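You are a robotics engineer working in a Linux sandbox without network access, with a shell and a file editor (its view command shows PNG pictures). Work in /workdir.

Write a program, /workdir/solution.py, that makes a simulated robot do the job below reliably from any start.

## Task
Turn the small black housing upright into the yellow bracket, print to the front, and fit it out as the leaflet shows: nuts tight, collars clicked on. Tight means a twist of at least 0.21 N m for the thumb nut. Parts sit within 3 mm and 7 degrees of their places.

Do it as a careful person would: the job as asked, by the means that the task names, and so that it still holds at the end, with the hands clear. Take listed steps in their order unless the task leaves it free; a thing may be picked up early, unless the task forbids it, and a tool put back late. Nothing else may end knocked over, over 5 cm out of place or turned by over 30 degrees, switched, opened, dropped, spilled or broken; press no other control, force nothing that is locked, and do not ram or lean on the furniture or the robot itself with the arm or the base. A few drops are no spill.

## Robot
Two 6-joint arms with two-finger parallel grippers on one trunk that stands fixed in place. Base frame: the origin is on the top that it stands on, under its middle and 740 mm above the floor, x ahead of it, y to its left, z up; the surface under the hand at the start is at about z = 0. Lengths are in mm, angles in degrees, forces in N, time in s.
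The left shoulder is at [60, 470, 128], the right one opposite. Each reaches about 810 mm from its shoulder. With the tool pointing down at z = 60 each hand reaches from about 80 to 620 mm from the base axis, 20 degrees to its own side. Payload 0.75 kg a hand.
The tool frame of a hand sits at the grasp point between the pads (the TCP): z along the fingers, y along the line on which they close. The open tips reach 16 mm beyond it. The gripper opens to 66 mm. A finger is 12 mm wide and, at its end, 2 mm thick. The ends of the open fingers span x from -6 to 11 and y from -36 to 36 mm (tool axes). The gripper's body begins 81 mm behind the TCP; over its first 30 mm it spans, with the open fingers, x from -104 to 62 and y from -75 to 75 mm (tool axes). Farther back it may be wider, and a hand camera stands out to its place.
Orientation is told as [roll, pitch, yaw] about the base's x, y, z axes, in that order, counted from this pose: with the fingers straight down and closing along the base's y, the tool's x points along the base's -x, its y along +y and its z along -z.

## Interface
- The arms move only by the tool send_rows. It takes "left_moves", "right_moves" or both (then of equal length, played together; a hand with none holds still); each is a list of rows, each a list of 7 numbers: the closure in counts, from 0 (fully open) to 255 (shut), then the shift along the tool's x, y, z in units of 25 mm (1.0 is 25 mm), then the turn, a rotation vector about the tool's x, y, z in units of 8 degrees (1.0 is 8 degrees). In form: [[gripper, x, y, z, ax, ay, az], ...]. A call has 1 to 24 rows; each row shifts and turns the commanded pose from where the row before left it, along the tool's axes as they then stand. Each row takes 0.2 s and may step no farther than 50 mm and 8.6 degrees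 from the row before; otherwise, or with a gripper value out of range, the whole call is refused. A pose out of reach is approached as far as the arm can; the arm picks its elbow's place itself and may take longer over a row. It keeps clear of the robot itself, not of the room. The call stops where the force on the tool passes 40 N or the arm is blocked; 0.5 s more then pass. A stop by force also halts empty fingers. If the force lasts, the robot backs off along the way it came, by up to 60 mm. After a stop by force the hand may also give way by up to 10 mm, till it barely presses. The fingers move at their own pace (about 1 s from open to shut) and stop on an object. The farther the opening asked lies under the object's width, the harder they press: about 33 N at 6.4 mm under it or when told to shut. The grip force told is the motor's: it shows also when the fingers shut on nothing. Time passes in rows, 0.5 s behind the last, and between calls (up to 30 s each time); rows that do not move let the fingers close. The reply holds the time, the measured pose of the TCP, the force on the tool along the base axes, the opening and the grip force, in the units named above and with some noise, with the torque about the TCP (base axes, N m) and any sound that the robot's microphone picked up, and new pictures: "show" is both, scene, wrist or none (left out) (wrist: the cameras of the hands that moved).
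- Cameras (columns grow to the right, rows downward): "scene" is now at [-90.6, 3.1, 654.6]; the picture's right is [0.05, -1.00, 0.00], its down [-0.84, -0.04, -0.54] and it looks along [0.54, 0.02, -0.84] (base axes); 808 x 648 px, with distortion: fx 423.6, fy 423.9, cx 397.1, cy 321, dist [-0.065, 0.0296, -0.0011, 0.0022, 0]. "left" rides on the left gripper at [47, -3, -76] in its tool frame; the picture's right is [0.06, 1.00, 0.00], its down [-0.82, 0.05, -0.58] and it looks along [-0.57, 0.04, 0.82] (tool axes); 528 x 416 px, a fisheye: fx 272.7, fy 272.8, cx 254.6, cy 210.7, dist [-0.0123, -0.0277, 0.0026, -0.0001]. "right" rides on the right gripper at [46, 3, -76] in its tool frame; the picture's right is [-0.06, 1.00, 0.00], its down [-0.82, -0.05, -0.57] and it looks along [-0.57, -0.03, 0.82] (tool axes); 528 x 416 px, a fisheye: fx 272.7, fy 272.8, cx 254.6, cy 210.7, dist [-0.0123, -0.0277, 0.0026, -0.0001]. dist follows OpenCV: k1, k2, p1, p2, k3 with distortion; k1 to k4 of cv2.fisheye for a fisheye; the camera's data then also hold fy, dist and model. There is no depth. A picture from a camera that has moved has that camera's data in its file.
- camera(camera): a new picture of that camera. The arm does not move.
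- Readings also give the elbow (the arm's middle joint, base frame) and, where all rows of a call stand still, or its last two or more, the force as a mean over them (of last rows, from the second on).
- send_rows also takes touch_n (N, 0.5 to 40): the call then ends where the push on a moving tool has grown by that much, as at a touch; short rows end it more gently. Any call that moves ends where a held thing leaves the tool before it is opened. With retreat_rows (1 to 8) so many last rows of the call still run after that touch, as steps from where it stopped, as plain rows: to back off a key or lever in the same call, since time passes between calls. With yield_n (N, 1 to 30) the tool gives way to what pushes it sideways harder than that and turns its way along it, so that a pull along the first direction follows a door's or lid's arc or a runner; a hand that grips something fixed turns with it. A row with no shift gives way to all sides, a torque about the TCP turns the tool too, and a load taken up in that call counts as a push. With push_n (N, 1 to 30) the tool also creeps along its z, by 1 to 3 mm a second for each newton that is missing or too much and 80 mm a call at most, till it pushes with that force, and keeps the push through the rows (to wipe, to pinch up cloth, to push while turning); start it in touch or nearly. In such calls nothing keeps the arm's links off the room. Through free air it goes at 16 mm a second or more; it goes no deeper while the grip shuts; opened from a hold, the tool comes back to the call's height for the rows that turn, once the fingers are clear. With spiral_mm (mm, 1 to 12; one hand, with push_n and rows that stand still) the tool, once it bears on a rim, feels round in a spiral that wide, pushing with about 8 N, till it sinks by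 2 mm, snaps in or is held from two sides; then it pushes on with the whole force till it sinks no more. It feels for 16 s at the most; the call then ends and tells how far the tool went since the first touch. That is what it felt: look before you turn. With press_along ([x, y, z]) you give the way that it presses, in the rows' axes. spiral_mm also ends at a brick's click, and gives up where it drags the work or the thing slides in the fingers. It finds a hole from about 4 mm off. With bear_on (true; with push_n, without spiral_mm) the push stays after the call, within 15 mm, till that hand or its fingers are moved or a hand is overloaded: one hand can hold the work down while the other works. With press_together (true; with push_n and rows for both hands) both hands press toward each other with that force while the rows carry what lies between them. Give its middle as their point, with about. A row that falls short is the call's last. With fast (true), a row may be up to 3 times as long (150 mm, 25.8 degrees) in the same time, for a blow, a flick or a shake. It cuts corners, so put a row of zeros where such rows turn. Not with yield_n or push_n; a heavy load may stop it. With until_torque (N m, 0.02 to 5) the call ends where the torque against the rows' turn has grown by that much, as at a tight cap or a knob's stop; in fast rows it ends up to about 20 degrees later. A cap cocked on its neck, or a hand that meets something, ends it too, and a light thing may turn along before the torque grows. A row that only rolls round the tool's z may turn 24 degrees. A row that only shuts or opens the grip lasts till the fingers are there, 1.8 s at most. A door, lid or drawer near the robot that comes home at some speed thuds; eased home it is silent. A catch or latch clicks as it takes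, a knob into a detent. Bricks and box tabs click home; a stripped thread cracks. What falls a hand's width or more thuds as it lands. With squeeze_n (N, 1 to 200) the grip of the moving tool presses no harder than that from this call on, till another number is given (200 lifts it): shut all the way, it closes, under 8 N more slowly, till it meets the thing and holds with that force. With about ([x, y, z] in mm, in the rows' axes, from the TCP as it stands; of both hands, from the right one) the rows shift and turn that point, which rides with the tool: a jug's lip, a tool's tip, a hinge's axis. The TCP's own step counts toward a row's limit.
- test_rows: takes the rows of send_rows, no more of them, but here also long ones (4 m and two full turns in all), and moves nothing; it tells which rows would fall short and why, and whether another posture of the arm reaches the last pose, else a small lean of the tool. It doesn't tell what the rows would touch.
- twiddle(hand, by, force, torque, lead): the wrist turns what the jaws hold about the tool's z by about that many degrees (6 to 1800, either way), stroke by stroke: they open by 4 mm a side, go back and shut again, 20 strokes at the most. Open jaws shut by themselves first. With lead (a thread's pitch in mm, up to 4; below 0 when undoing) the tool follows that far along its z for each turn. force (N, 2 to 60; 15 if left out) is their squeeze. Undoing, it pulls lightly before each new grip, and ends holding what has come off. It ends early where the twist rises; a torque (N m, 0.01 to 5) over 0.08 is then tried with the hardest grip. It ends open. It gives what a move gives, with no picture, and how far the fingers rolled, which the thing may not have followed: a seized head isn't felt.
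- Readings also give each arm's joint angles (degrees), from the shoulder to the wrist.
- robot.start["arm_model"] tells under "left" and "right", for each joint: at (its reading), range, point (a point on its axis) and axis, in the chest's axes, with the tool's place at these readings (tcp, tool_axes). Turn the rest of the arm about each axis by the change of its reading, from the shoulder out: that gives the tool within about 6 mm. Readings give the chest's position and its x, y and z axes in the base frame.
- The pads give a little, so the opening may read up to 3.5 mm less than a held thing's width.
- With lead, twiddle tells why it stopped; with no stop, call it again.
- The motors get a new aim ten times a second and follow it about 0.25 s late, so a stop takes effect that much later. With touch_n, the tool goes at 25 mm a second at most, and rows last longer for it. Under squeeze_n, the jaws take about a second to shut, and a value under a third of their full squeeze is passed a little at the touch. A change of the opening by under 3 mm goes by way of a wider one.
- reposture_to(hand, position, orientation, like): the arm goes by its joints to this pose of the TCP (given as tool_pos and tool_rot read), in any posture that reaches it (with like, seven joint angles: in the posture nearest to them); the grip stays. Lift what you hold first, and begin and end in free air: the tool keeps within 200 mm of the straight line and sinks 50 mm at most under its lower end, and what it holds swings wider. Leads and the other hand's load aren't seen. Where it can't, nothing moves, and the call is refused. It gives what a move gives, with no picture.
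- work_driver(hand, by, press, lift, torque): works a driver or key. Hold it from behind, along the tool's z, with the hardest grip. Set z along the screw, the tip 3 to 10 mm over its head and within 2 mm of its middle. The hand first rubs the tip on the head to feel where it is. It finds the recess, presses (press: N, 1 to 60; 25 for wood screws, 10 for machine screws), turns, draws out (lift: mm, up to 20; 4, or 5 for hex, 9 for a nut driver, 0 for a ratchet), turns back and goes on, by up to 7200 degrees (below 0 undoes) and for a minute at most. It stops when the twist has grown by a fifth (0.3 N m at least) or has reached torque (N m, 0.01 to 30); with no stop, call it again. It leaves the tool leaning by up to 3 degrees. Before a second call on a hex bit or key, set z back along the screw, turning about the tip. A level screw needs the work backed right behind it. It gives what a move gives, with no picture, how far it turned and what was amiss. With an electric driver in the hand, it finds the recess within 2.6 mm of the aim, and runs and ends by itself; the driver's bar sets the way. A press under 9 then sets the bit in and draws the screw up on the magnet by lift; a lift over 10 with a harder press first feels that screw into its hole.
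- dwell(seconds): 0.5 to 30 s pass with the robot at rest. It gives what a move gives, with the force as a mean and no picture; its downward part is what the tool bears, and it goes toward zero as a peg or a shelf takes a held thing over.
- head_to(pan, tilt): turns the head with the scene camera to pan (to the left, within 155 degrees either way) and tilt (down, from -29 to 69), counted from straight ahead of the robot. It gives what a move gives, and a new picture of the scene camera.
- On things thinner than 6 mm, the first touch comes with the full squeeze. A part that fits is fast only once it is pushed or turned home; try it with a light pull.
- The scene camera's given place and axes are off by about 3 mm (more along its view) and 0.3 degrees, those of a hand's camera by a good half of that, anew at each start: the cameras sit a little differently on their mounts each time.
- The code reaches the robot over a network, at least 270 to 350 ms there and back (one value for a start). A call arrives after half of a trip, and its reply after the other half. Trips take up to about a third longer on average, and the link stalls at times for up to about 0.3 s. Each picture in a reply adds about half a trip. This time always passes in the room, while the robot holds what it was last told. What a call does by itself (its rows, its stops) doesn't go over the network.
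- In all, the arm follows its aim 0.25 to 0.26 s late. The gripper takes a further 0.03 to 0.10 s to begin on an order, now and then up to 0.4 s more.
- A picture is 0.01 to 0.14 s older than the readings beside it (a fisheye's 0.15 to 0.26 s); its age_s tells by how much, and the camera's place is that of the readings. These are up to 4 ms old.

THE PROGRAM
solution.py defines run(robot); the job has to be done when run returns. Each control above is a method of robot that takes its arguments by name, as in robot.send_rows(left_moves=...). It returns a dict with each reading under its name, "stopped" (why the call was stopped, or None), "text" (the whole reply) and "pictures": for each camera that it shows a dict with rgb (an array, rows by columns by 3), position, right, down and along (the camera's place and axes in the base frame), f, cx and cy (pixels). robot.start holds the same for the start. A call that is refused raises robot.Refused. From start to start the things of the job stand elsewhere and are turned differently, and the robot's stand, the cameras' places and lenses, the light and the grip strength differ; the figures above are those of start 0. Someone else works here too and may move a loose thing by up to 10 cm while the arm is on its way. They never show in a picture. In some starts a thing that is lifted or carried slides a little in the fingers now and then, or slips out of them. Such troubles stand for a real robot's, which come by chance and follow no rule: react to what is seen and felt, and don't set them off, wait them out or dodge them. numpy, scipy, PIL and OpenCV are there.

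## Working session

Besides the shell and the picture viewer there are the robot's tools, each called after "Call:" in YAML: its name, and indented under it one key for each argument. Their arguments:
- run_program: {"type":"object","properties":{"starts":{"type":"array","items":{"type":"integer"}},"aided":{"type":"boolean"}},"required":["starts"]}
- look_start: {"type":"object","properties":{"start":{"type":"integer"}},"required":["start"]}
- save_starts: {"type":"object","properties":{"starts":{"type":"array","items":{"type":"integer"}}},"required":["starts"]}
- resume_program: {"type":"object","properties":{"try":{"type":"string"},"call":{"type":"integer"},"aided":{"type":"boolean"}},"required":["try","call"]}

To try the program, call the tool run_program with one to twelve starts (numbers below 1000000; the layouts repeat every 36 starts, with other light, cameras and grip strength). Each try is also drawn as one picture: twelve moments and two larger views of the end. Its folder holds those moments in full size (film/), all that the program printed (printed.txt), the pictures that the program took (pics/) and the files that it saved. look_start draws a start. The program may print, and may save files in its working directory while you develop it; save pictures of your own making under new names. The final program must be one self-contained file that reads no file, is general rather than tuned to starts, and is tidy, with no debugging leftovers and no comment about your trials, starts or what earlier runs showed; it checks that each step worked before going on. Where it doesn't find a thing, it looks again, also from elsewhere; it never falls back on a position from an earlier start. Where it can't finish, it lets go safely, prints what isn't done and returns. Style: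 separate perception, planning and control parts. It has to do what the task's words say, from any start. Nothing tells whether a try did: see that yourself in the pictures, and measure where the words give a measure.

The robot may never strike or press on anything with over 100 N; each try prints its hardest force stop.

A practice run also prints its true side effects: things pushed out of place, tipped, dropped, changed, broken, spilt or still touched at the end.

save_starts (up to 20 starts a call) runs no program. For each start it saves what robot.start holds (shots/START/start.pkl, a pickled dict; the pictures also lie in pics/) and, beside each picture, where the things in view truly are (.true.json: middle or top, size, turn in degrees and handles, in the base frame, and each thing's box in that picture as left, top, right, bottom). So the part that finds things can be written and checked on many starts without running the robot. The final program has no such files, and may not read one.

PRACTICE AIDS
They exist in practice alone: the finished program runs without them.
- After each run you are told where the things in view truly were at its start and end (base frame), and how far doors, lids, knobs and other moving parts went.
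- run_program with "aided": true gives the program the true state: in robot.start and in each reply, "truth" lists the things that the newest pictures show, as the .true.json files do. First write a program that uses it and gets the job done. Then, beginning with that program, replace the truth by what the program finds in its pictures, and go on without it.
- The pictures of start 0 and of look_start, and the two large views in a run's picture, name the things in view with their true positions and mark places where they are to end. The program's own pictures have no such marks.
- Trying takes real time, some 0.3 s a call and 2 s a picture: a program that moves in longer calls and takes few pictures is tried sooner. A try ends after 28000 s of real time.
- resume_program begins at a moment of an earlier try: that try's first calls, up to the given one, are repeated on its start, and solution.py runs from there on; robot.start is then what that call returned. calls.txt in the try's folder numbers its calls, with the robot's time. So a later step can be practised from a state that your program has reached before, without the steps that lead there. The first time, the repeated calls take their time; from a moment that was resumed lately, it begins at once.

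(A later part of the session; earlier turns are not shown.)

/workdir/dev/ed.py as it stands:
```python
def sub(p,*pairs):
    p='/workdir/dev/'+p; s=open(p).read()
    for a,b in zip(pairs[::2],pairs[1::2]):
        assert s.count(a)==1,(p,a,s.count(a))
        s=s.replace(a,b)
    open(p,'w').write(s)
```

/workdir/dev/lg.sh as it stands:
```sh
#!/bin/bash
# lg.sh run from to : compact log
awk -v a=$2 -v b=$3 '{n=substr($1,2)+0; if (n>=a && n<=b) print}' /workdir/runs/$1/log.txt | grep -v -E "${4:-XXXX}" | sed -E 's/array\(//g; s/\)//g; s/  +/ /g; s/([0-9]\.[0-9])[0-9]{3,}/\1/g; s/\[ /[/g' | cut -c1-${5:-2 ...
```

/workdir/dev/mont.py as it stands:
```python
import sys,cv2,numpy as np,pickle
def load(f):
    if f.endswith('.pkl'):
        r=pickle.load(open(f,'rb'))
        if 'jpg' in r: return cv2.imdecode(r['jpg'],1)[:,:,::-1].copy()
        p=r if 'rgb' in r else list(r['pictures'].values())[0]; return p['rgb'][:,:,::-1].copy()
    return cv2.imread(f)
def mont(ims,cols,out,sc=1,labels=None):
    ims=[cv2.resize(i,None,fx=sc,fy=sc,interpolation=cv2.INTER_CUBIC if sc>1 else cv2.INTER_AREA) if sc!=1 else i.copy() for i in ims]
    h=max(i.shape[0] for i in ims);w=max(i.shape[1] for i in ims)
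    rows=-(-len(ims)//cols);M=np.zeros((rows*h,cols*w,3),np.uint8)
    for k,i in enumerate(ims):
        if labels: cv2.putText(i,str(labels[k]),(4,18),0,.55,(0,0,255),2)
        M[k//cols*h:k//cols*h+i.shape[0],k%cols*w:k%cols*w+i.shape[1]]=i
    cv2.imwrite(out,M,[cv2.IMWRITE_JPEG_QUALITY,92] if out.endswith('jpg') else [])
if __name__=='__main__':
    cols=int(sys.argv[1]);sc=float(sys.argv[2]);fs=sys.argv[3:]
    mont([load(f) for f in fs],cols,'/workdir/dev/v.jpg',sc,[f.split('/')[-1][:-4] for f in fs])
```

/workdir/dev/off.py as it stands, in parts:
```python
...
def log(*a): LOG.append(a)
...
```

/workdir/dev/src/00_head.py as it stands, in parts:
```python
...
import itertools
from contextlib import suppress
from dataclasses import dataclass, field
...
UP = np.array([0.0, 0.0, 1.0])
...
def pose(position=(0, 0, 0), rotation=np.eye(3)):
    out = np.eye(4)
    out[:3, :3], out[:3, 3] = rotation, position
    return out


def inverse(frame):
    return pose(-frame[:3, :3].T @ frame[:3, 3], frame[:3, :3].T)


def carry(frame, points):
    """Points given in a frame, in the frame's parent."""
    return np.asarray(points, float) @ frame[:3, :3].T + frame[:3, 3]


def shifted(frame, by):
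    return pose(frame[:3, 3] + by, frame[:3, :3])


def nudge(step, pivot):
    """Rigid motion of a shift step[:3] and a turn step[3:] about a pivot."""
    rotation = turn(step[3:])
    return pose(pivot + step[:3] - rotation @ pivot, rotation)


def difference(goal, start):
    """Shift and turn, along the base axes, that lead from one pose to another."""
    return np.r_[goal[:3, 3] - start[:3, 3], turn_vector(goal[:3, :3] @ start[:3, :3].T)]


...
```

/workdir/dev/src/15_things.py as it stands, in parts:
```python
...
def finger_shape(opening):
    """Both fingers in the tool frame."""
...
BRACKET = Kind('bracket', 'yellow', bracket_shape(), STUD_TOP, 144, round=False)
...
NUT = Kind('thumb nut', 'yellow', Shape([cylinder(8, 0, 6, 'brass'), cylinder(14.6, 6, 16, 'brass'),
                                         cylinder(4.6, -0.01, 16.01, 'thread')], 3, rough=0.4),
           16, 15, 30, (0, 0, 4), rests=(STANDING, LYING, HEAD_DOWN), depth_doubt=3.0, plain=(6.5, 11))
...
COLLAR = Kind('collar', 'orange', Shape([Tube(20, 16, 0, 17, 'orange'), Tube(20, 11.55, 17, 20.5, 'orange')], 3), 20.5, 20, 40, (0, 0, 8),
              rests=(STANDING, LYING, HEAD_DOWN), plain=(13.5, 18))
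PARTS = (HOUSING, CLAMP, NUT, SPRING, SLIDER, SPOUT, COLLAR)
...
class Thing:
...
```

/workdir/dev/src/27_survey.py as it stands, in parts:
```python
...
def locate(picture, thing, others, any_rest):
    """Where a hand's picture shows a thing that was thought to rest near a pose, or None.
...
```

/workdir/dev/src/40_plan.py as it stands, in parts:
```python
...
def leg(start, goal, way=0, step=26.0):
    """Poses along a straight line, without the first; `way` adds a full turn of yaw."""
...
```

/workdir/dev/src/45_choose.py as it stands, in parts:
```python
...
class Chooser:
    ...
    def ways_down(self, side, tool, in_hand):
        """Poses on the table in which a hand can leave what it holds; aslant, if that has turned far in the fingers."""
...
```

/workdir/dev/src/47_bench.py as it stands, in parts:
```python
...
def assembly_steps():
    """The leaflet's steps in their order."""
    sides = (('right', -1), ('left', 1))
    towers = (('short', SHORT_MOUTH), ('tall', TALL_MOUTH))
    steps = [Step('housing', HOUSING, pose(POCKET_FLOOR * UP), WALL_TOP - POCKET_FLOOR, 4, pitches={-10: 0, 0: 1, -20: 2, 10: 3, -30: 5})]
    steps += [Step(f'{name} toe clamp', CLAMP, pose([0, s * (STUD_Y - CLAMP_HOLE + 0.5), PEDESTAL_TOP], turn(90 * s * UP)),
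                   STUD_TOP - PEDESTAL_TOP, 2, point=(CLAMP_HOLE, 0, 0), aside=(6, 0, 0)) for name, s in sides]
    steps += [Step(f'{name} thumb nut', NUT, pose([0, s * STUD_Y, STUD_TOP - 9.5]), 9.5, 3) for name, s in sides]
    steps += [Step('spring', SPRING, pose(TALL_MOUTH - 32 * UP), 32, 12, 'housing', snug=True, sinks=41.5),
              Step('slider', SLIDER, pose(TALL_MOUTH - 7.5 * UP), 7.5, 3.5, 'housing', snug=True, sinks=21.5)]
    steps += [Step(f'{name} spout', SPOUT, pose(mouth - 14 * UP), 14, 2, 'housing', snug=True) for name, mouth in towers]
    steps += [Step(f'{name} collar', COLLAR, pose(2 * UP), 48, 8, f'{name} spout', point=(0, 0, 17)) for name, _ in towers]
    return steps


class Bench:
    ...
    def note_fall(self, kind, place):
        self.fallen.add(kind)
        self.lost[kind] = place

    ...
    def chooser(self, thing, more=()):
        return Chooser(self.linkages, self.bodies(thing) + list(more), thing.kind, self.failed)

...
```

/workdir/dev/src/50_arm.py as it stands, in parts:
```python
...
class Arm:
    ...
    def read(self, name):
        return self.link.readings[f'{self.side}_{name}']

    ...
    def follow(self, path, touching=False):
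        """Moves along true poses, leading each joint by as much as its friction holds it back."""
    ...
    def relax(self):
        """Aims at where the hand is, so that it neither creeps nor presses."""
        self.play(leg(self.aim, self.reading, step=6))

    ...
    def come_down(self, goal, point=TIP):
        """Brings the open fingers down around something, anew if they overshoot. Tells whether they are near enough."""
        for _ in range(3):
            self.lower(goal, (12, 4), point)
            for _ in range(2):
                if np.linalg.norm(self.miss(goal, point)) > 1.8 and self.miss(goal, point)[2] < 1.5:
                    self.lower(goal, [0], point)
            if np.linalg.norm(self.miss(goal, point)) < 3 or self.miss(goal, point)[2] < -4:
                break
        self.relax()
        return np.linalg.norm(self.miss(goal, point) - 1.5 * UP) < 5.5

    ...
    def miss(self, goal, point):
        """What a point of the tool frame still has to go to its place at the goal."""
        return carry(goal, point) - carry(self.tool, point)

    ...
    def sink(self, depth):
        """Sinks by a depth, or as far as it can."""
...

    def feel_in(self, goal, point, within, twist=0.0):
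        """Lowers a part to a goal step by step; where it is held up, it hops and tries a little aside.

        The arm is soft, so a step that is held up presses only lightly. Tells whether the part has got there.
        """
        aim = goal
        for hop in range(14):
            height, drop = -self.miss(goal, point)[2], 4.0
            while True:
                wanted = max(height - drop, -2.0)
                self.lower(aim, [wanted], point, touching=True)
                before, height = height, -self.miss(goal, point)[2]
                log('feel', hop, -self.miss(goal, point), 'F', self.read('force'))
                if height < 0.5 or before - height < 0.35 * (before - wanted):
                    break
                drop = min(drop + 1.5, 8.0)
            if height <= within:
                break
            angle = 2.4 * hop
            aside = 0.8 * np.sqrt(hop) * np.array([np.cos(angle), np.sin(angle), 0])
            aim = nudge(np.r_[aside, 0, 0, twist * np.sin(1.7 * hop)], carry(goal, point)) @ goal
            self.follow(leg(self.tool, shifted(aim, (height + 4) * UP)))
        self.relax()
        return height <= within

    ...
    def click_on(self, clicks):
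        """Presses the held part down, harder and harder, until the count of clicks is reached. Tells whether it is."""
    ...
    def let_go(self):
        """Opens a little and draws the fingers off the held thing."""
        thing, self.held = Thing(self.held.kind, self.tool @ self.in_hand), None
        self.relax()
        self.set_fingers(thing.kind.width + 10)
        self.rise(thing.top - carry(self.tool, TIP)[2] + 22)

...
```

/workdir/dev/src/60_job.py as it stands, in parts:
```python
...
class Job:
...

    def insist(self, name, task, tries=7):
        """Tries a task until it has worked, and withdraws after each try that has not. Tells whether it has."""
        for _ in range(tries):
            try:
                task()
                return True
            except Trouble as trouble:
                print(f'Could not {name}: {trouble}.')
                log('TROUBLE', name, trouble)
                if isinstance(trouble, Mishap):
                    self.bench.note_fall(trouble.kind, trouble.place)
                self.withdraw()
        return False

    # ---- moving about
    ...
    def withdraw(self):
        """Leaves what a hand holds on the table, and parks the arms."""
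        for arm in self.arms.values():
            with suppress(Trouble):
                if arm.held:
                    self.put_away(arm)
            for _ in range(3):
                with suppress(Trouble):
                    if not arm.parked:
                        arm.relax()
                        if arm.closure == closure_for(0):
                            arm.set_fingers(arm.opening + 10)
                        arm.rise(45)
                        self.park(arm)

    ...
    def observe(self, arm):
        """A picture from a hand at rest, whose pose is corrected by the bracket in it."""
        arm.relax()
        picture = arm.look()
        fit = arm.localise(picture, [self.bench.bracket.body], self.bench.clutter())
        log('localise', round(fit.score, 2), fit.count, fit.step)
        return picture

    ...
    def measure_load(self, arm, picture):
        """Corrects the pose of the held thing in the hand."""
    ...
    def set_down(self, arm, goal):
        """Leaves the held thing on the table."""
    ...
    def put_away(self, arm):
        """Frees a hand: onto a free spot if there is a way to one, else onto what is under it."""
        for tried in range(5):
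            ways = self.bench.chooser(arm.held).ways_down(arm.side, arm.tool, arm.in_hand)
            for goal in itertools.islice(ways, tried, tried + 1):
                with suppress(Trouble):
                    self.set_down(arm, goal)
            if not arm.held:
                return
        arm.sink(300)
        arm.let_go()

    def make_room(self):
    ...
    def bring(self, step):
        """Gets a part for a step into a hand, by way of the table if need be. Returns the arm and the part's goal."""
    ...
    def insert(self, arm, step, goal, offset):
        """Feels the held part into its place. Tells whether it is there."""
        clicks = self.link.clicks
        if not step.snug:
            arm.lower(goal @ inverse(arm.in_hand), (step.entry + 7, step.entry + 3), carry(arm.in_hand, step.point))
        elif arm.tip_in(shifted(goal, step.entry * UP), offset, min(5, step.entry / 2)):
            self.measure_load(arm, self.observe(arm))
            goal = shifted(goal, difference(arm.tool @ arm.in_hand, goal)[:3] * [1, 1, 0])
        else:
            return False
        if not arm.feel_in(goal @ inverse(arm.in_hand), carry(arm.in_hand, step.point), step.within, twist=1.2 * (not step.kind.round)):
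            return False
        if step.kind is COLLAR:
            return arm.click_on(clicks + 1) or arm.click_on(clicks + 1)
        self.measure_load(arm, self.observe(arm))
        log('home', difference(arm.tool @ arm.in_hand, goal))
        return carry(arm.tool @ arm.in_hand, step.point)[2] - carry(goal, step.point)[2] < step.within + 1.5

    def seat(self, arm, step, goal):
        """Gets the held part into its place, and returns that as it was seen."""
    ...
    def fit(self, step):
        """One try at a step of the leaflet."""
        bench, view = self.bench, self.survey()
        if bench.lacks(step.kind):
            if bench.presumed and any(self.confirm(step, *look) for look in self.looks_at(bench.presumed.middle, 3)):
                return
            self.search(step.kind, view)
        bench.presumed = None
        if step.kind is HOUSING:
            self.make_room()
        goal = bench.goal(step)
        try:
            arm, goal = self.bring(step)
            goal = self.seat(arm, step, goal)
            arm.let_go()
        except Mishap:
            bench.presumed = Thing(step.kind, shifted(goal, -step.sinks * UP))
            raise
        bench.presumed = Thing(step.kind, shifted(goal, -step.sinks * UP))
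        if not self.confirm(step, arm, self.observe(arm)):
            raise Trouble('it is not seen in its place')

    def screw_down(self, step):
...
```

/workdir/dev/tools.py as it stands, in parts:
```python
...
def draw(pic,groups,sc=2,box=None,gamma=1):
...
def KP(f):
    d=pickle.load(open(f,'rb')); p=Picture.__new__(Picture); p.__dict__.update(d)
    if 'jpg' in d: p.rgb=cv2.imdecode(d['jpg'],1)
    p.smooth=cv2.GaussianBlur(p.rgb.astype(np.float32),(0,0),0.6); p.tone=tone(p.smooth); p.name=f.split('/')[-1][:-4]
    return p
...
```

```bash
cd /workdir/dev; cat > /tmp/e.py <<'E'
from ed import sub
sub('src/47_bench.py', "pose(mouth - 14 * UP), 14, 2, 'housing'", "pose(mouth - 14 * UP), 14, 4, 'housing'")
sub('src/00_head.py', "from contextlib import suppress", "from contextlib import contextmanager, suppress")
sub('src/50_arm.py',
'''    def feel_in(self, goal, point, within, twist=0.0):''', '''    def feel_in(self, goal, point, within, hops, twist):''',
'''        aim = goal
        for hop in range(14):
            height, drop = -self.miss(goal, point)[2], 4.0
            while True:''',
'''        for hop in range(hops + 1):
            angle = 2.4 * (hop - 1)
            aside = 0.8 * np.sqrt(max(0, hop - 1)) * np.array([np.cos(angle), np.sin(angle), 0])
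            aim = nudge(np.r_[aside, 0, 0, twist * np.sin(1.7 * max(0, hop - 1))], carry(goal, point)) @ goal
            if hop:
                self.follow(leg(self.tool, shifted(aim, (4 - self.miss(goal, point)[2]) * UP)))
            height, drop = -self.miss(goal, point)[2], 4.0
            while True:''',
'''                break
            angle = 2.4 * hop
            aside = 0.8 * np.sqrt(hop) * np.array([np.cos(angle), np.sin(angle), 0])
            aim = nudge(np.r_[aside, 0, 0, twist * np.sin(1.7 * hop)], carry(goal, point)) @ goal
            self.follow(leg(self.tool, shifted(aim, (height + 4) * UP)))
        self.relax()''',
'''                break
        self.relax()''')
sub('src/60_job.py',
'''    def insist(self, name, task, tries=7):
        """Tries a task until it has worked, and withdraws after each try that has not. Tells whether it has."""
        for _ in range(tries):
            try:
                task()
                return True
            except Trouble as trouble:
                print(f'Could not {name}: {trouble}.')
                log('TROUBLE', name, trouble)
                if isinstance(trouble, Mishap):
                    self.bench.note_fall(trouble.kind, trouble.place)
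                self.withdraw()
        return False
''',
'''    @contextmanager
    def trying_to(self, name):
        """Ends a block at a trouble, which is told and noted."""
        try:
            yield
        except Trouble as trouble:
            print(f'Could not {name}: {trouble}.')
            log('TROUBLE', name, trouble)
            if isinstance(trouble, Mishap):
                self.bench.note_fall(trouble.kind, trouble.place)

    def insist(self, name, task, tries=9):
        """Tries a task until it has worked, and withdraws after each try that has not. Tells whether it has."""
        for _ in range(tries):
            with self.trying_to(name):
                task()
                return True
            self.withdraw()
        return False
''',
'''            with suppress(Trouble):
                if arm.held:
                    self.put_away(arm)
            for _ in range(3):
                with suppress(Trouble):
                    if not arm.parked:''',
'''            with self.trying_to('free a hand'):
                if arm.held:
                    self.put_away(arm)
            for _ in range(3):
                with self.trying_to('park an arm'):
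                    if not arm.parked:''',
'''                with suppress(Trouble):
                    self.set_down(arm, goal)''',
'''                with self.trying_to(f'put the {arm.held.kind.name} down'):
                    self.set_down(arm, goal)''',
'''        if not arm.feel_in(goal @ inverse(arm.in_hand), carry(arm.in_hand, step.point), step.within, twist=1.2 * (not step.kind.round)):
            return False
        if step.kind is COLLAR:
            return arm.click_on(clicks + 1) or arm.click_on(clicks + 1)
        self.measure_load(arm, self.observe(arm))
        log('home', difference(arm.tool @ arm.in_hand, goal))
        return carry(arm.tool @ arm.in_hand, step.point)[2] - carry(goal, step.point)[2] < step.within + 1.5
''',
'''        felt = arm.feel_in(goal @ inverse(arm.in_hand), carry(arm.in_hand, step.point), step.within,
                           hops=4 if step.snug else 13, twist=1.2 * (not step.kind.round))
        if step.kind is COLLAR:
            return felt and (arm.click_on(clicks + 1) or arm.click_on(clicks + 1))
        self.measure_load(arm, self.observe(arm))
        log('home', felt, difference(arm.tool @ arm.in_hand, goal))
        return carry(arm.tool @ arm.in_hand, step.point)[2] - carry(goal, step.point)[2] < step.within + 1.5 * felt
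''',
'''        goal = bench.goal(step)
        try:
            arm, goal = self.bring(step)
            goal = self.seat(arm, step, goal)
            arm.let_go()
        except Mishap:
            bench.presumed = Thing(step.kind, shifted(goal, -step.sinks * UP))
            raise
        bench.presumed = Thing(step.kind, shifted(goal, -step.sinks * UP))
        if not self.confirm''',
'''        arm, goal = self.bring(step)
        try:
            goal = self.seat(arm, step, goal)
            arm.let_go()
        except Trouble:
            self.withdraw()
            raise
        finally:
            bench.presumed = Thing(step.kind, shifted(goal, -step.sinks * UP))
        if not self.confirm''')
E
PYTHONPATH=. python3 /tmp/e.py; cat b.sh; cat exp/h.py; cat off.py | head -120
```

```text
#!/bin/bash
cd /workdir/dev; cat src/*.py exp/h.py "$@" > /workdir/solution.py; python3 -m py_compile /workdir/solution.py


# ---------------- development harness ----------------
import pickle, time, os, traceback
np.set_printoptions(suppress=True, precision=1, linewidth=250)
_LOG = open('log.txt', 'a', buffering=1)
def log(*a):
    __builtins__['print'](f'[{Spy.n}]', *a, file=_LOG) if isinstance(__builtins__, dict) else __builtins__.print(f'[{Spy.n}]', *a, file=_LOG)
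class Spy:
    n = 0
    calls = []
    def __init__(self, robot):
        self.robot = robot; self.start = robot.start; self.Refused = robot.Refused; self.truth = robot.start.get('truth')
    def __getattr__(self, name):
        def call(**k):
            r = getattr(self.robot, name)(**k)
            Spy.n += 1
            if r.get('truth') is not None: self.truth = r['truth']
            extra = [l[:150] for l in r['text'].split('\n') if l.strip() and not l.startswith(('t:', 'left_', 'right_', 'chest', 'head pan', 'left joints allow', 'right joints allow', 'stops so far'))]
            if name != 'camera' and extra: log('    !', *extra)
            Spy.calls.append((Spy.n, name, k, {a: b for a, b in r.items() if a != 'pictures'}))
            return r
        return call
def keep(picture, tag, **more):
    d = dict(jpg=cv2.imencode('.png', picture.rgb)[1], pose=picture.pose, focal=picture.focal, middle=picture.middle, k=picture.k, fisheye=picture.fisheye,
             tool=getattr(picture, 'tool', None), reading=getattr(picture, 'reading', None), **more)
    pickle.dump(d, open(f'k{Spy.n:04d}_{tag}.pkl', 'wb'))
def finish():
    pickle.dump(dict(calls=Spy.calls), open('calls.pkl', 'wb'))
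def checkpoint(name, state):
    link = state.link; robot = link.robot; link.robot = None
    readings = link.readings; link.readings = {k: v for k, v in readings.items() if k != 'pictures'}
    class P(pickle.Pickler):
        def persistent_id(self, o):
            if isinstance(o, (Kind, Shape, type, dict)):
                for k, v in globals().items():
                    if o is v and k.isidentifier() and not k.startswith('__') and (not isinstance(o, type) or o.__module__ == Arm.__module__): return k
    with open(f'cp_{name}.pkl', 'wb') as f: P(f).dump((Spy.n, state))
    link.robot = robot; link.readings = readings
def restore(path, robot):
    class U(pickle.Unpickler):
        def persistent_load(self, k): return globals()[k]
    Spy.n, state = U(open(path, 'rb')).load()
    state.link.robot = robot; state.bench.steps = assembly_steps()
    return state
_insist = Job.insist
def insist(self, name, task, **k):
    checkpoint(name.replace('the ', '').replace(' ', '_'), self)
    log('TASK', name, 't', self.link.readings['t'], 'cpu', round(time.process_time()))
    return _insist(self, name, task, **k)
Job.insist = insist
experiment = run
def run(robot):
    try: experiment(Spy(robot))
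    except Exception: log(traceback.format_exc()); print(traceback.format_exc()[-120:])
    finally: log('END cpu', round(time.process_time())); finish()
# offline: the whole job with a kinematic fake robot and perception stubs
import os,sys,json; os.makedirs(f'/tmp/off{os.getpid()}',exist_ok=True); os.chdir(f'/tmp/off{os.getpid()}')
exec(compile(open('/workdir/solution.py').read(),'/workdir/solution.py','exec'))
exec(open('/workdir/dev/tools.py').read())
LOG=[]
def log(*a): LOG.append(a)
def keep(*a,**k): pass
def checkpoint(*a): pass
class Fake:
    Refused=KeyError
    def __init__(s,start):
        s.start=start; s.r={k:v for k,v in start.items() if k!='pictures'}; s.w=dict(left=0,right=0); s.rows=0; s.calls=0
        s.P={h:toolpose(s.r,h) for h in('left','right')}
    def send_rows(s,**k):
        s.calls+=1
        for h in s.P:
            for r in k.get(h+'_moves',[]):
                assert 0<=r[0]<=255 and np.linalg.norm(r[1:4])<=2 and (np.linalg.norm(r[4:])<=8.6/8 or not any(r[1:6]) and abs(r[6])<=3),r
                s.P[h]=s.P[h]@pose(np.array(r[1:4])*25,turn(np.array(r[4:])*8)); s.r[h+'_width']=max(s.w[h],66*(1-r[0]/255)); s.rows+=1
            s.r[h+'_tool_pos']=list(s.P[h][:3,3]); s.r[h+'_tool_rot']=list(tool_angles(s.P[h])[::-1])
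        return dict(s.r,text='',stopped='torque' if 'until_torque' in k else None,pictures={})
    def camera(s,camera): return dict(text='',stopped=None,pictures=s.start['pictures'])
def joint_play(p): return np.full(6,1e-4)
class Pic: tool=pose()
Job.observe=lambda s,arm:Pic; Job.measure_load=lambda *a:None; Job.on_seat=lambda s,a,p,st,g:g; Job.survey=lambda s:s.park()
Arm.tighten=lambda s,r:0.4; Arm.look=lambda s:Pic; Arm.calibrate_mount=lambda s,p:None
Arm.localise=lambda *a:Fit(pose(),1.,100,0,0,0)
def locate(p,thing,*a):
    for h in F.w: F.w[h]=thing.kind.width
    return thing
def find_in_place(p,thing,*a):
    for h in F.w: F.w[h]=NUT.width if thing.kind is NUT else 0
    return thing
def shows_in_bore(*a): return True
Arm.sink=lambda s,d:s.rise(-6)
def insert(s,arm,step,goal,offset): arm.follow(leg(arm.tool,goal@inverse(arm.in_hand))); return True
Job.insert=insert
def dry(st,jitter=0,seed=0):
    global F; LOG.clear(); rng=np.random.default_rng(seed)
    F=Fake(pickle.load(open(f'/workdir/shots/{st}/start.pkl','rb'))); job=Job(F); b=job.bench; t0=time.time()
    p=SP(st); correct_scene_camera(p,[l.shoulder for l in b.linkages.values()]); b.take_in(p)
    first=sorted(t.kind.name for t in b.loose)
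    b.loose=[t for t in map(truth_thing,p.truth) if t]
    if st%36==26 and sum(t.kind is CLAMP for t in b.loose)<2: b.loose.append(Thing(CLAMP,pose([-91,-22,0],turn([0,0,40]))))
    tasks=list(job.tasks())[1:]; job.park()
    while tasks and job.insist(*tasks[0],tries=3): tasks.pop(0)
    job.withdraw()
    pl=[a for a in LOG if a[0]=='PLAN']
    print(st,'OK' if not tasks else 'FAILED '+tasks[0][0],len(b.loose),'rows',F.rows,'cpu',round(time.time()-t0),'relays',[a[1][-6:] for a in pl if len(a[3])>1][1:],'hard',[(a[1][-10:],t[3]) for a in pl for t in a[3][:1] if t[3]>27],
          'clear',[a[1] for a in LOG if a[0]=='CLEAR'],'strokes',[(a[1][0],a[2]) for a in LOG if a[0]=='strokes'],flush=True)
if __name__=='__main__':
    for st in sys.argv[1:]: dry(int(st))
```

```bash
cd /workdir/dev; cat > /tmp/e.py <<'E'
from ed import sub
sub('src/60_job.py',
'''            with self.trying_to('free a hand'):
                if arm.held:
                    self.put_away(arm)
''', '''            self.put_away(arm)
''',
'''        except Trouble:
            self.withdraw()
            raise
        finally:
            bench.presumed =''', '''        finally:
            self.put_away(arm)
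            bench.presumed =''',
'''        for tried in range(5):
            ways = self.bench.chooser(arm.held).ways_down(arm.side, arm.tool, arm.in_hand)
            for goal in itertools.islice(ways, tried, tried + 1):
                with self.trying_to(f'put the {arm.held.kind.name} down'):
                    self.set_down(arm, goal)
            if not arm.held:
                return
        arm.sink(300)
        arm.let_go()
''', '''        for tried in range(6):
            if not arm.held:
                return
            ways = self.bench.chooser(arm.held).ways_down(arm.side, arm.tool, arm.in_hand)
            with self.trying_to(f'put the {arm.held.kind.name} down'):
                if tried == 5:
                    arm.sink(300)
                    arm.let_go()
                elif (goal := next(itertools.islice(ways, tried, None), None)) is not None:
                    self.set_down(arm, goal)
''')
E
PYTHONPATH=. python3 /tmp/e.py; ./b.sh /dev/null; cat t56.py; cat t47.py; ls ../runs/032_start87/ | grep -E '^k0(29|30|31)'
```

```text
exec(open('t47.py').read().split("if __name__")[0])
run,n,side=sys.argv[1],int(sys.argv[2]),sys.argv[3]
C=pickle.load(open(f'/workdir/runs/{run}/calls.pkl','rb'))['calls']
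b=bench_of(int(run.split('start')[1])%36); b.loose=[]
for s in b.steps[:4]: b.fitted[s.name]=Thing(s.kind,b.goal(s))
b.fitted['right thumb nut'].pose[2,3]=72.6
prev=[c for c in C if c[0]<n and c[1]=='send_rows'][-1][3]
k,name,a,r=C[n-1]
T=toolpose(prev,side)
names={'robot':b.fixtures[0],'bracket':b.bracket.body,'leaflet':b.leaflet.body,**{k:t.body for k,t in b.fitted.items()}}
def show(T): return {k[:8]:round(c) for k,body in names.items() if (c:=Surroundings(b.linkages[side],[body],50).clearance(T,table=False))<30}
for i,row in enumerate(a[side+'_moves']):
    T=T@pose(np.array(row[1:4])*25,turn(np.array(row[4:])*8))
    print(i+1,T[:3,3].round(),tool_angles(T).round(),b.linkages[side].posture(T).joints.round(),show(T))
T=toolpose(r,side); print('stop',T[:3,3],tool_angles(T),b.linkages[side].posture(T).joints.round(),show(T))
print(r['text'][:900])
exec(open('pre.py').read())
def log(*a): pass
import time
def bench_of(st):
    s=pickle.load(open(f'/workdir/shots/{st}/start.pkl','rb'))
    b=Bench({h:Linkage(s['arm_model'][h],np.array(s['chest position'])) for h in('left','right')})
    p=SP(st); correct_scene_camera(p,[l.shoulder for l in b.linkages.values()]); b.take_in(p)
    b.loose=[t for t in map(truth_thing,p.truth) if t]
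    return b
if __name__=='__main__':
    b=bench_of(26); h=b.parts(HOUSING)[0]
    for pitch in (-48,48,-40,55):
        g=pointing(HOUSING.other_grip,0,pitch,TIP-5*UP)
        print(pitch,[round(Surroundings(b.linkages['left'],[(HOUSING.shape,pose([300,200,0]))],41.5+e).clearance(pose([300,200,0])@g,table=False),1) for e in(8,14,20)],
          [round(Surroundings(b.linkages['left'],[(HOUSING.shape,pose([300,200,0]))],41.5+e).clearance(pose([300,200,0])@pointing(HOUSING.grip,0,pitch),table=False),1) for e in(8,14,20)])
    for to in ((46,290),(0,290),(-20,260),(100,295),(150,320)):
        h.pose=shifted(h.pose,np.r_[to-h.middle[:2],0]); t0=time.time()
        th,pl=b.plan(b.steps[0]); print(to,[(t.side,carry(t.grasp,TIP),tool_angles(t.grasp),t.goal[:3,3],round(t.effort)) for t in pl],round(time.time()-t0), pl and b.opening_for(pl[0].side,h,h.pose@pl[0].grasp))
k0297_scene.pkl
k0301_measure.pkl
k0311_load.pkl
k0315_load.pkl
```

```bash
cd /workdir/dev; cat pre.py; cat tools.py | head -80; ls t6*.py t7*.py 2>/dev/null
```

```text
import glob as _g
for _f in sorted(_g.glob('/workdir/dev/src/*.py')): exec(compile(open(_f).read(),_f,'exec'))
exec(open('/workdir/dev/tools.py').read())
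import glob,pickle,sys,json,time
sys.path.insert(0,'/workdir/dev')
from mont import mont
np.set_printoptions(suppress=True,precision=2,linewidth=170)
TOOL_DOWN=np.diag([-1.,1.,-1.])
def toolpose(l,h): return pose(l[h+'_tool_pos'],Rotation.from_euler('xyz',l[h+'_tool_rot'],degrees=True).as_matrix()@TOOL_DOWN)
def LP(run,i):
    r=pickle.load(open(glob.glob(f'/workdir/runs/{run}*/p{i:03d}*.pkl')[0],'rb')); h=list(r['pictures'])[0]
    p=Picture(r['pictures'][h]); p.hand=h; p.last=r['last']; p.truth=r.get('truth')
    if h!='scene': p.tool=toolpose(p.last,h); p.width=p.last[h+'_width']
    return p
def draw(pic,groups,sc=2,box=None,gamma=1):
    im=cv2.resize((255*(pic.rgb[:,:,::-1]/255.)**gamma).astype('uint8'),None,fx=sc,fy=sc,interpolation=cv2.INTER_CUBIC)
    for bodies,others,*kw in groups:
        o=visible_outline(pic,bodies,others,*kw)
        if len(o.points)==0: continue
        px=pic.project(o.points); off,q=nearest_edges(pic,px,o,2)
        for (u,v),a,b in zip(px,off,q):
            cv2.circle(im,(int(((u+.5)*sc-.5)*16),int(((v+.5)*sc-.5)*16)),14,(255,255,0) if abs(a)<1.2 and b>.25 else (255,0,255),-1,cv2.LINE_AA,4)
    if box: im=im[int(box[1]*sc):int(box[3]*sc),int(box[0]*sc):int(box[2]*sc)]
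    return im
from scipy.spatial import cKDTree
def calibrate(make,P,keys,views,rounds=(4,3,2,2),psig=3.0,clear=3.0,verbose=True):
    """views: dicts pic, frame, others, pivot, spread ; make(P,view)->Shape"""
    P={k:v+(.0137*np.sin(7.3*j+1) if k in keys else 0) for j,(k,v) in enumerate(P.items())}; P0=dict(P); nk=len(keys)
    for v in views: v.setdefault('step',np.zeros(6))
    for reach in rounds:
        cache={}; data=[]
        for v in views:
            key=v.get('key')
            if key not in cache:
                S=make(P,v); cache[key]=(S,[(make({**P,k:P[k]+1e-5},v).points-S.points)/1e-5 for k in keys],cKDTree(S.points))
            S,D,tree=cache[key]; pic=v['pic']; F=nudge(v['step'],v['pivot'])@v['frame']
            o=visible_outline(pic,[(S,F)],v['others'],clear)
            if len(o.points)<5: data.append(None); continue
            idx=tree.query(carry(inverse(F),o.points))[1]; px=pic.project(o.points); off,q=nearest_edges(pic,px,o,reach)
            Jp=np.stack([((pic.project(carry(F,S.points[idx]+.01*d[idx]))-px)/.01*o.normals).sum(1) for d in D],1)
            Jv=np.stack([((pic.project(carry(nudge(v['step']+.01*a,v['pivot'])@v['frame'],S.points[idx]))-px)/.01*o.normals).sum(1) for a in np.eye(6)],1)
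            data.append((Jp,Jv,off,q))
        n=nk+6*len(views); x=np.zeros(n)
        for width in np.geomspace(reach,.6,5):
            H=np.zeros((n,n)); g=np.zeros(n); H[:nk,:nk]=np.eye(nk)/psig**2; g[:nk]=[(P0[k]-P[k])/psig**2 for k in keys]
            for j,(v,d) in enumerate(zip(views,data)):
                s=nk+6*j+np.arange(6); pr=np.asarray(v['spread'],float)**-2.; H[s,s]+=pr; g[s]-=pr*v['step']
                if d is None: continue
                Jp,Jv,off,q=d; I=np.r_[np.arange(nk),s]; J=np.c_[Jp,Jv]; r=off-J@x[I]; w=q/(1+(r/width)**2)**2*min(1,100/len(r))/width**2
                H[np.ix_(I,I)]+=J.T@(w[:,None]*J); g[I]+=J.T@(w*off); v['score']=np.mean((np.abs(r)<1.2)*np.minimum(1,2*q)); v['rms']=np.median(np.abs(r))
            x=np.linalg.solve(H,g)
        for k,d in zip(keys,x): P[k]+=d
        for j,v in enumerate(views): v['step']=v['step']+x[nk+6*j:][:6]
    sd=np.sqrt(np.diag(np.linalg.inv(H)))
    if verbose: print({k:round(float(P[k]),2) for k in P}); print('sd',dict(zip(keys,[round(float(s),2) for s in sd])))
    return P
def SP(i,c='scene'):
    s=pickle.load(open(f'/workdir/shots/{i}/start.pkl','rb')); p=Picture(s['pictures'][c]); p.hand=c; p.last=s
    p.truth=json.load(open(f'/workdir/shots/{i}/pics/000_{c}.true.json'))['things']
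    if c!='scene': p.tool=toolpose(s,c); p.width=s[c+'_width']
    return p
BR=[(300,50),(200,0),(300,-50),(250,0),(150,0),(300,50),(150,50),(250,0),(300,50),(250,0),(300,50),(300,-50),(150,50),(300,50),(150,50),(250,50),(250,0),(250,100),(250,50),(150,0),(250,0),(250,-50),(300,50),(300,50),(250,0),(300,50),(150,0),(250,100),(250,0),(200,0),(300,50),(250,100),(200,50),(200,0),(250,0),(200,-50)]
def KP(f):
    d=pickle.load(open(f,'rb')); p=Picture.__new__(Picture); p.__dict__.update(d)
    if 'jpg' in d: p.rgb=cv2.imdecode(d['jpg'],1)
    p.smooth=cv2.GaussianBlur(p.rgb.astype(np.float32),(0,0),0.6); p.tone=tone(p.smooth); p.name=f.split('/')[-1][:-4]
    return p
def KS(run,pat='*'): return [KP(f) for f in sorted(glob.glob(f'/workdir/runs/{run}*/k*{pat}*.pkl'))]
def truth_thing(t):
    kind = {'small black housing': HOUSING, 'green spring': SPRING, 'white slider': SLIDER, 'toe clamp': CLAMP, 'grey hose spout': SPOUT, 'thumb nut': NUT, 'orange collar': COLLAR}.get(t['name'])
    if kind is None: return None
    if kind is HOUSING and t['tilt'] > 45: return Thing(kind, pose(t['centre'], turn([0, 0, t['yaw'] + 90]) @ turn([0, 90, 0])) @ pose([0, 0, -87]))
    return Thing(kind, pose([*t['centre'][:2], t['foot_top_z'][0]], turn([0, 0, t['yaw']])))
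t6.py
t60.py
t61.py
t62.py
t63.py
t64.py
t65.py
t66.py
t67.py
t68.py
t7.py
```

```bash
cd /workdir/dev; cat > t70.py <<'E'
exec(open('pre.py').read())
def log(*a): 
    if V: print('     ',*a)
V=True
KINDS={k.name:k for k in PARTS}
p=KP('/workdir/runs/032_start87/k0301_measure.pkl')
th=Thing(KINDS[p.kind],p.prior)
others=[(finger_shape(p.w),p.tool),(BRACKET.shape,p.B)]
for anyrest in (True,False):
    s=locate(p,th,others,anyrest); print(anyrest, s and s.pose.round(1))
# all measure pictures: does locate with any_rest agree with the recorded?
V=False; bad=0;n=0
for f in sorted(glob.glob('/workdir/runs/03[12]_*/k*_measure.pkl')+glob.glob('/workdir/runs/029_*/k*_measure.pkl')):
    p=KP(f)
    if p.kind not in('thumb nut','collar') or not hasattr(p,'prior'): continue
    th=Thing(KINDS[p.kind],p.prior); others=[(finger_shape(p.w),p.tool),(BRACKET.shape,p.B)]
    out=[]
    for anyrest in (False,True):
        s=locate(p,th,others,anyrest); out.append(None if s is None else (round(s.pose[2,2]),round(np.linalg.norm(s.pose[:3,3]-p.thing[:3,3]),1)))
    n+=1
    if any(o is None or o[0]!=round(p.thing[2,2]) or o[1]>1.5 for o in out): print(f[14:],p.kind,round(p.thing[2,2]),out)
print(n)
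E
time python3 t70.py
```

```text
         silhouettes [0.84, 0.84, 0.87, 0.9]
         edges 1 0.83 -4.19 61 [-0.91 -1.29  0.36 -0.01 -0.02  0.  ]
         edges 1 0.83 -4.19 61 [-0.91 -1.29  0.36 -0.01 -0.02  0.  ]
         edges 0 0.54 0.54 105 [-0.67  1.51 -0.61 -0.01  0.    0.38]
         edges -1 0.74 0.74 90 [-0.86  0.36  0.12 -0.03  0.01 -0.  ]
True [[  -1.    -0.    -0.    74.8]
 [   0.     1.    -0.  -116.7]
 [   0.    -0.    -1.    16.1]
 [   0.     0.     0.     1. ]]
         silhouettes [0.84]
         edges 1 0.83 -4.19 61 [-0.91 -1.29  0.36 -0.01 -0.02  0.  ]
         edges 1 0.83 -4.2 61 [-0.92  1.29  0.04 -0.01 -0.01  0.  ]
         silhouettes [0.84, 0.84, 0.87, 0.9]
         edges 1 0.83 -4.19 61 [-0.91 -1.29  0.36 -0.01 -0.02  0.  ]
         edges 1 0.83 -4.19 61 [-0.91 -1.29  0.36 -0.01 -0.02  0.  ]
         edges 0 0.54 0.54 105 [-0.67  1.51 -0.61 -0.01  0.    0.38]
         edges -1 0.74 0.74 90 [-0.86  0.36  0.12 -0.03  0.01 -0.  ]
False [[  -1.    -0.    -0.    74.8]
 [   0.     1.    -0.  -116.7]
 [   0.    -0.    -1.    16.1]
 [   0.     0.     0.     1. ]]
032_start87/k0301_measure.pkl thumb nut 1 [(-1, np.float64(16.0)), (-1, np.float64(16.0))]
032_start90/k0330_measure.pkl thumb nut 1 [None, None]
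64
real	1m9.818s
user	1m5.351s
sys	0m4.345s
```

```bash
cd /workdir/dev; cat > t71.py <<'E'
exec(open('pre.py').read())
def log(*a): print('     ',*a)
KINDS={k.name:k for k in PARTS}
p=KP('/workdir/runs/032_start90/k0330_measure.pkl')
th=Thing(KINDS[p.kind],p.prior); print(p.prior[:3,3],p.thing[:3,3])
others=[(finger_shape(p.w),p.tool),(BRACKET.shape,p.B)]
s=locate(p,th,others,False)
im=draw(p,[([(NUT.shape,p.thing)],others)],2)
cv2.imwrite('v.jpg',im)
E
python3 t71.py; ./lg.sh 032_start90 322 345 'lower|localise'
```

```text
[ 270.8  -206.33    0.  ] [ 270.8  -206.33    0.  ]
         silhouettes [0.11]
         edges 1 0.03 0.03 57 [-0.69 -1.   -0.04  0.   -0.   -0.  ]
         silhouettes [0.11, 0.13, 0.18, 0.13]
[323] TIGHT 0.3 2203.9
[325] in place 0.69 55 [-0.5 -0.1 0.1 -0. 0. 0. ]
[325] TASK fit the left thumb nut t 640.5 cpu 107
[327] SURVEY collar[437. -264.] collar[455. -110.] mb nut[271. -206.] spring[409. 306.] spout[320. -341.] spout[425. 179.] slider[275. 499.] [518.6 118.4]
[327] PLAN left thumb nut [270.8 -206.3 0. ] [('right', [45., 0., 0.], [130., 0., 0.], 4, ('left', [-75., -12., 0.], [254.3, 155.9, 80.1], 7]
[330] silhouettes [0.11]
[330] edges []
[330] edges [(0.03, 60, [-0.7, -1.1, -0. , -0. , -0. , -0. ]]
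[330] silhouettes [0.11, 0.13, 0.18, 0.13]
[330] edges []
[330] TROUBLE fit the left thumb nut the thumb nut is not where it was
[334] patch [218.6 -229.7] thumb nut 0.86
[334] SURVEY collar[437. -264.] collar[455. -110.] mb nut[213. -225.] spring[409. 306.] spout[320. -341.] spout[425. 179.] slider[275. 499.] [518.6 118.4]
[334] PLAN left thumb nut [213.1 -225.2 0. ] [('right', [60., 0., 0.], [130., 0., 0.], 4, ('left', [-75., -12., 0.], [254.3, 155.9, 80.1], 7]
[337] silhouettes [0.9]
[337] edges [(0.84, 62, [-1. , -0.8, -0. , 0. , -0. , 0. ]]
[337] measure thumb nut [0.4 -0.8 -0. 0. -0. 0. ]
```

View /workdir/dev/v.jpg

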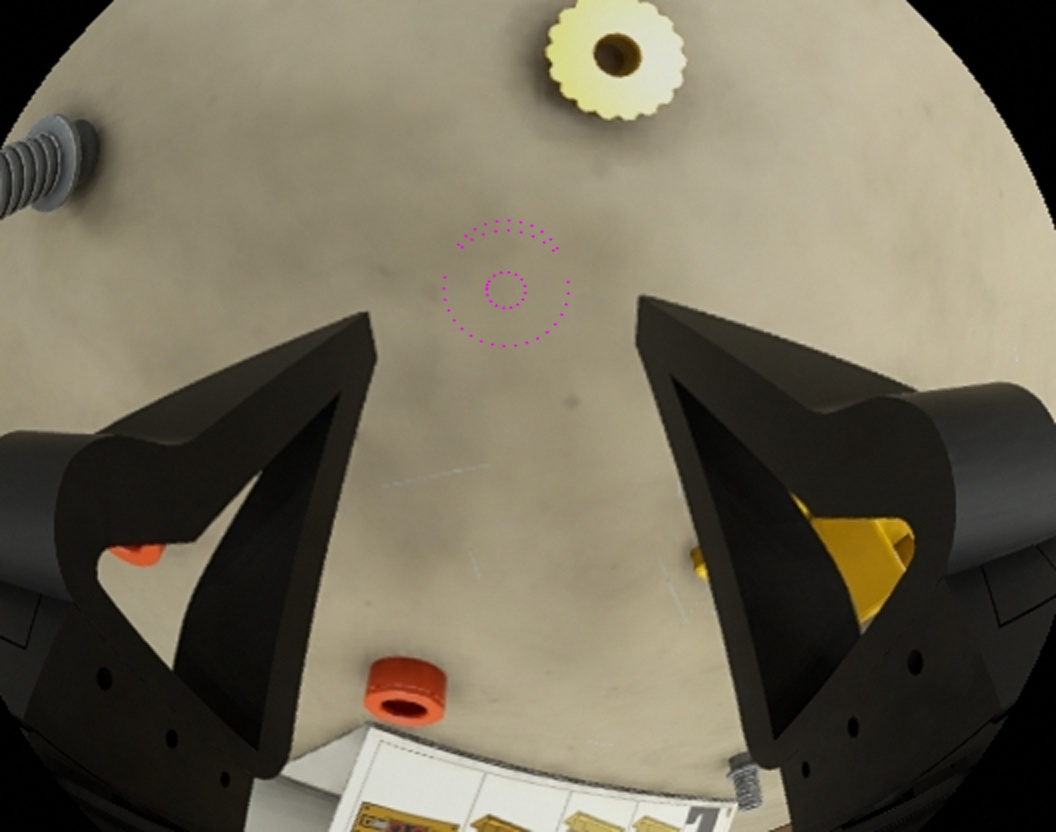

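```bash
cd /workdir/dev; ./b.sh /dev/null; (python3 off.py 16 21 23 25 & python3 off.py 15 20 22 24; wait) 2>&1 | cut -c1-330
```

```text
16 OK 0 rows 1473 cpu 74 relays [' clamp', 'mb nut'] hard [] clear [] strokes [('r', 168.0), ('l', 72.0)]
15 OK 0 rows 1419 cpu 76 relays [' clamp', 'mb nut'] hard [] clear [] strokes [('r', 168.0), ('l', 78.0)]
20 OK 0 rows 1395 cpu 56 relays [' clamp', 'mb nut'] hard [] clear [] strokes [('r', 168.0), ('l', 72.0)]
21 OK 0 rows 1397 cpu 59 relays [' clamp'] hard [(' thumb nut', 29)] clear [] strokes [('r', 168.0), ('l', 72.0)]
22 OK 0 rows 1313 cpu 49 relays ['mb nut'] hard [] clear [] strokes [('r', 168.0), ('l', 84.0)]
23 OK 0 rows 1436 cpu 55 relays [' clamp', 'mb nut'] hard [] clear [] strokes [('r', 168.0), ('l', 84.0)]
24 OK 0 rows 1305 cpu 47 relays ['mb nut'] hard [] clear [] strokes [('r', 168.0), ('l', 72.0)]
25 OK 0 rows 1428 cpu 44 relays [' clamp', 'mb nut'] hard [] clear [] strokes [('r', 168.0), ('l', 84.0)]
```

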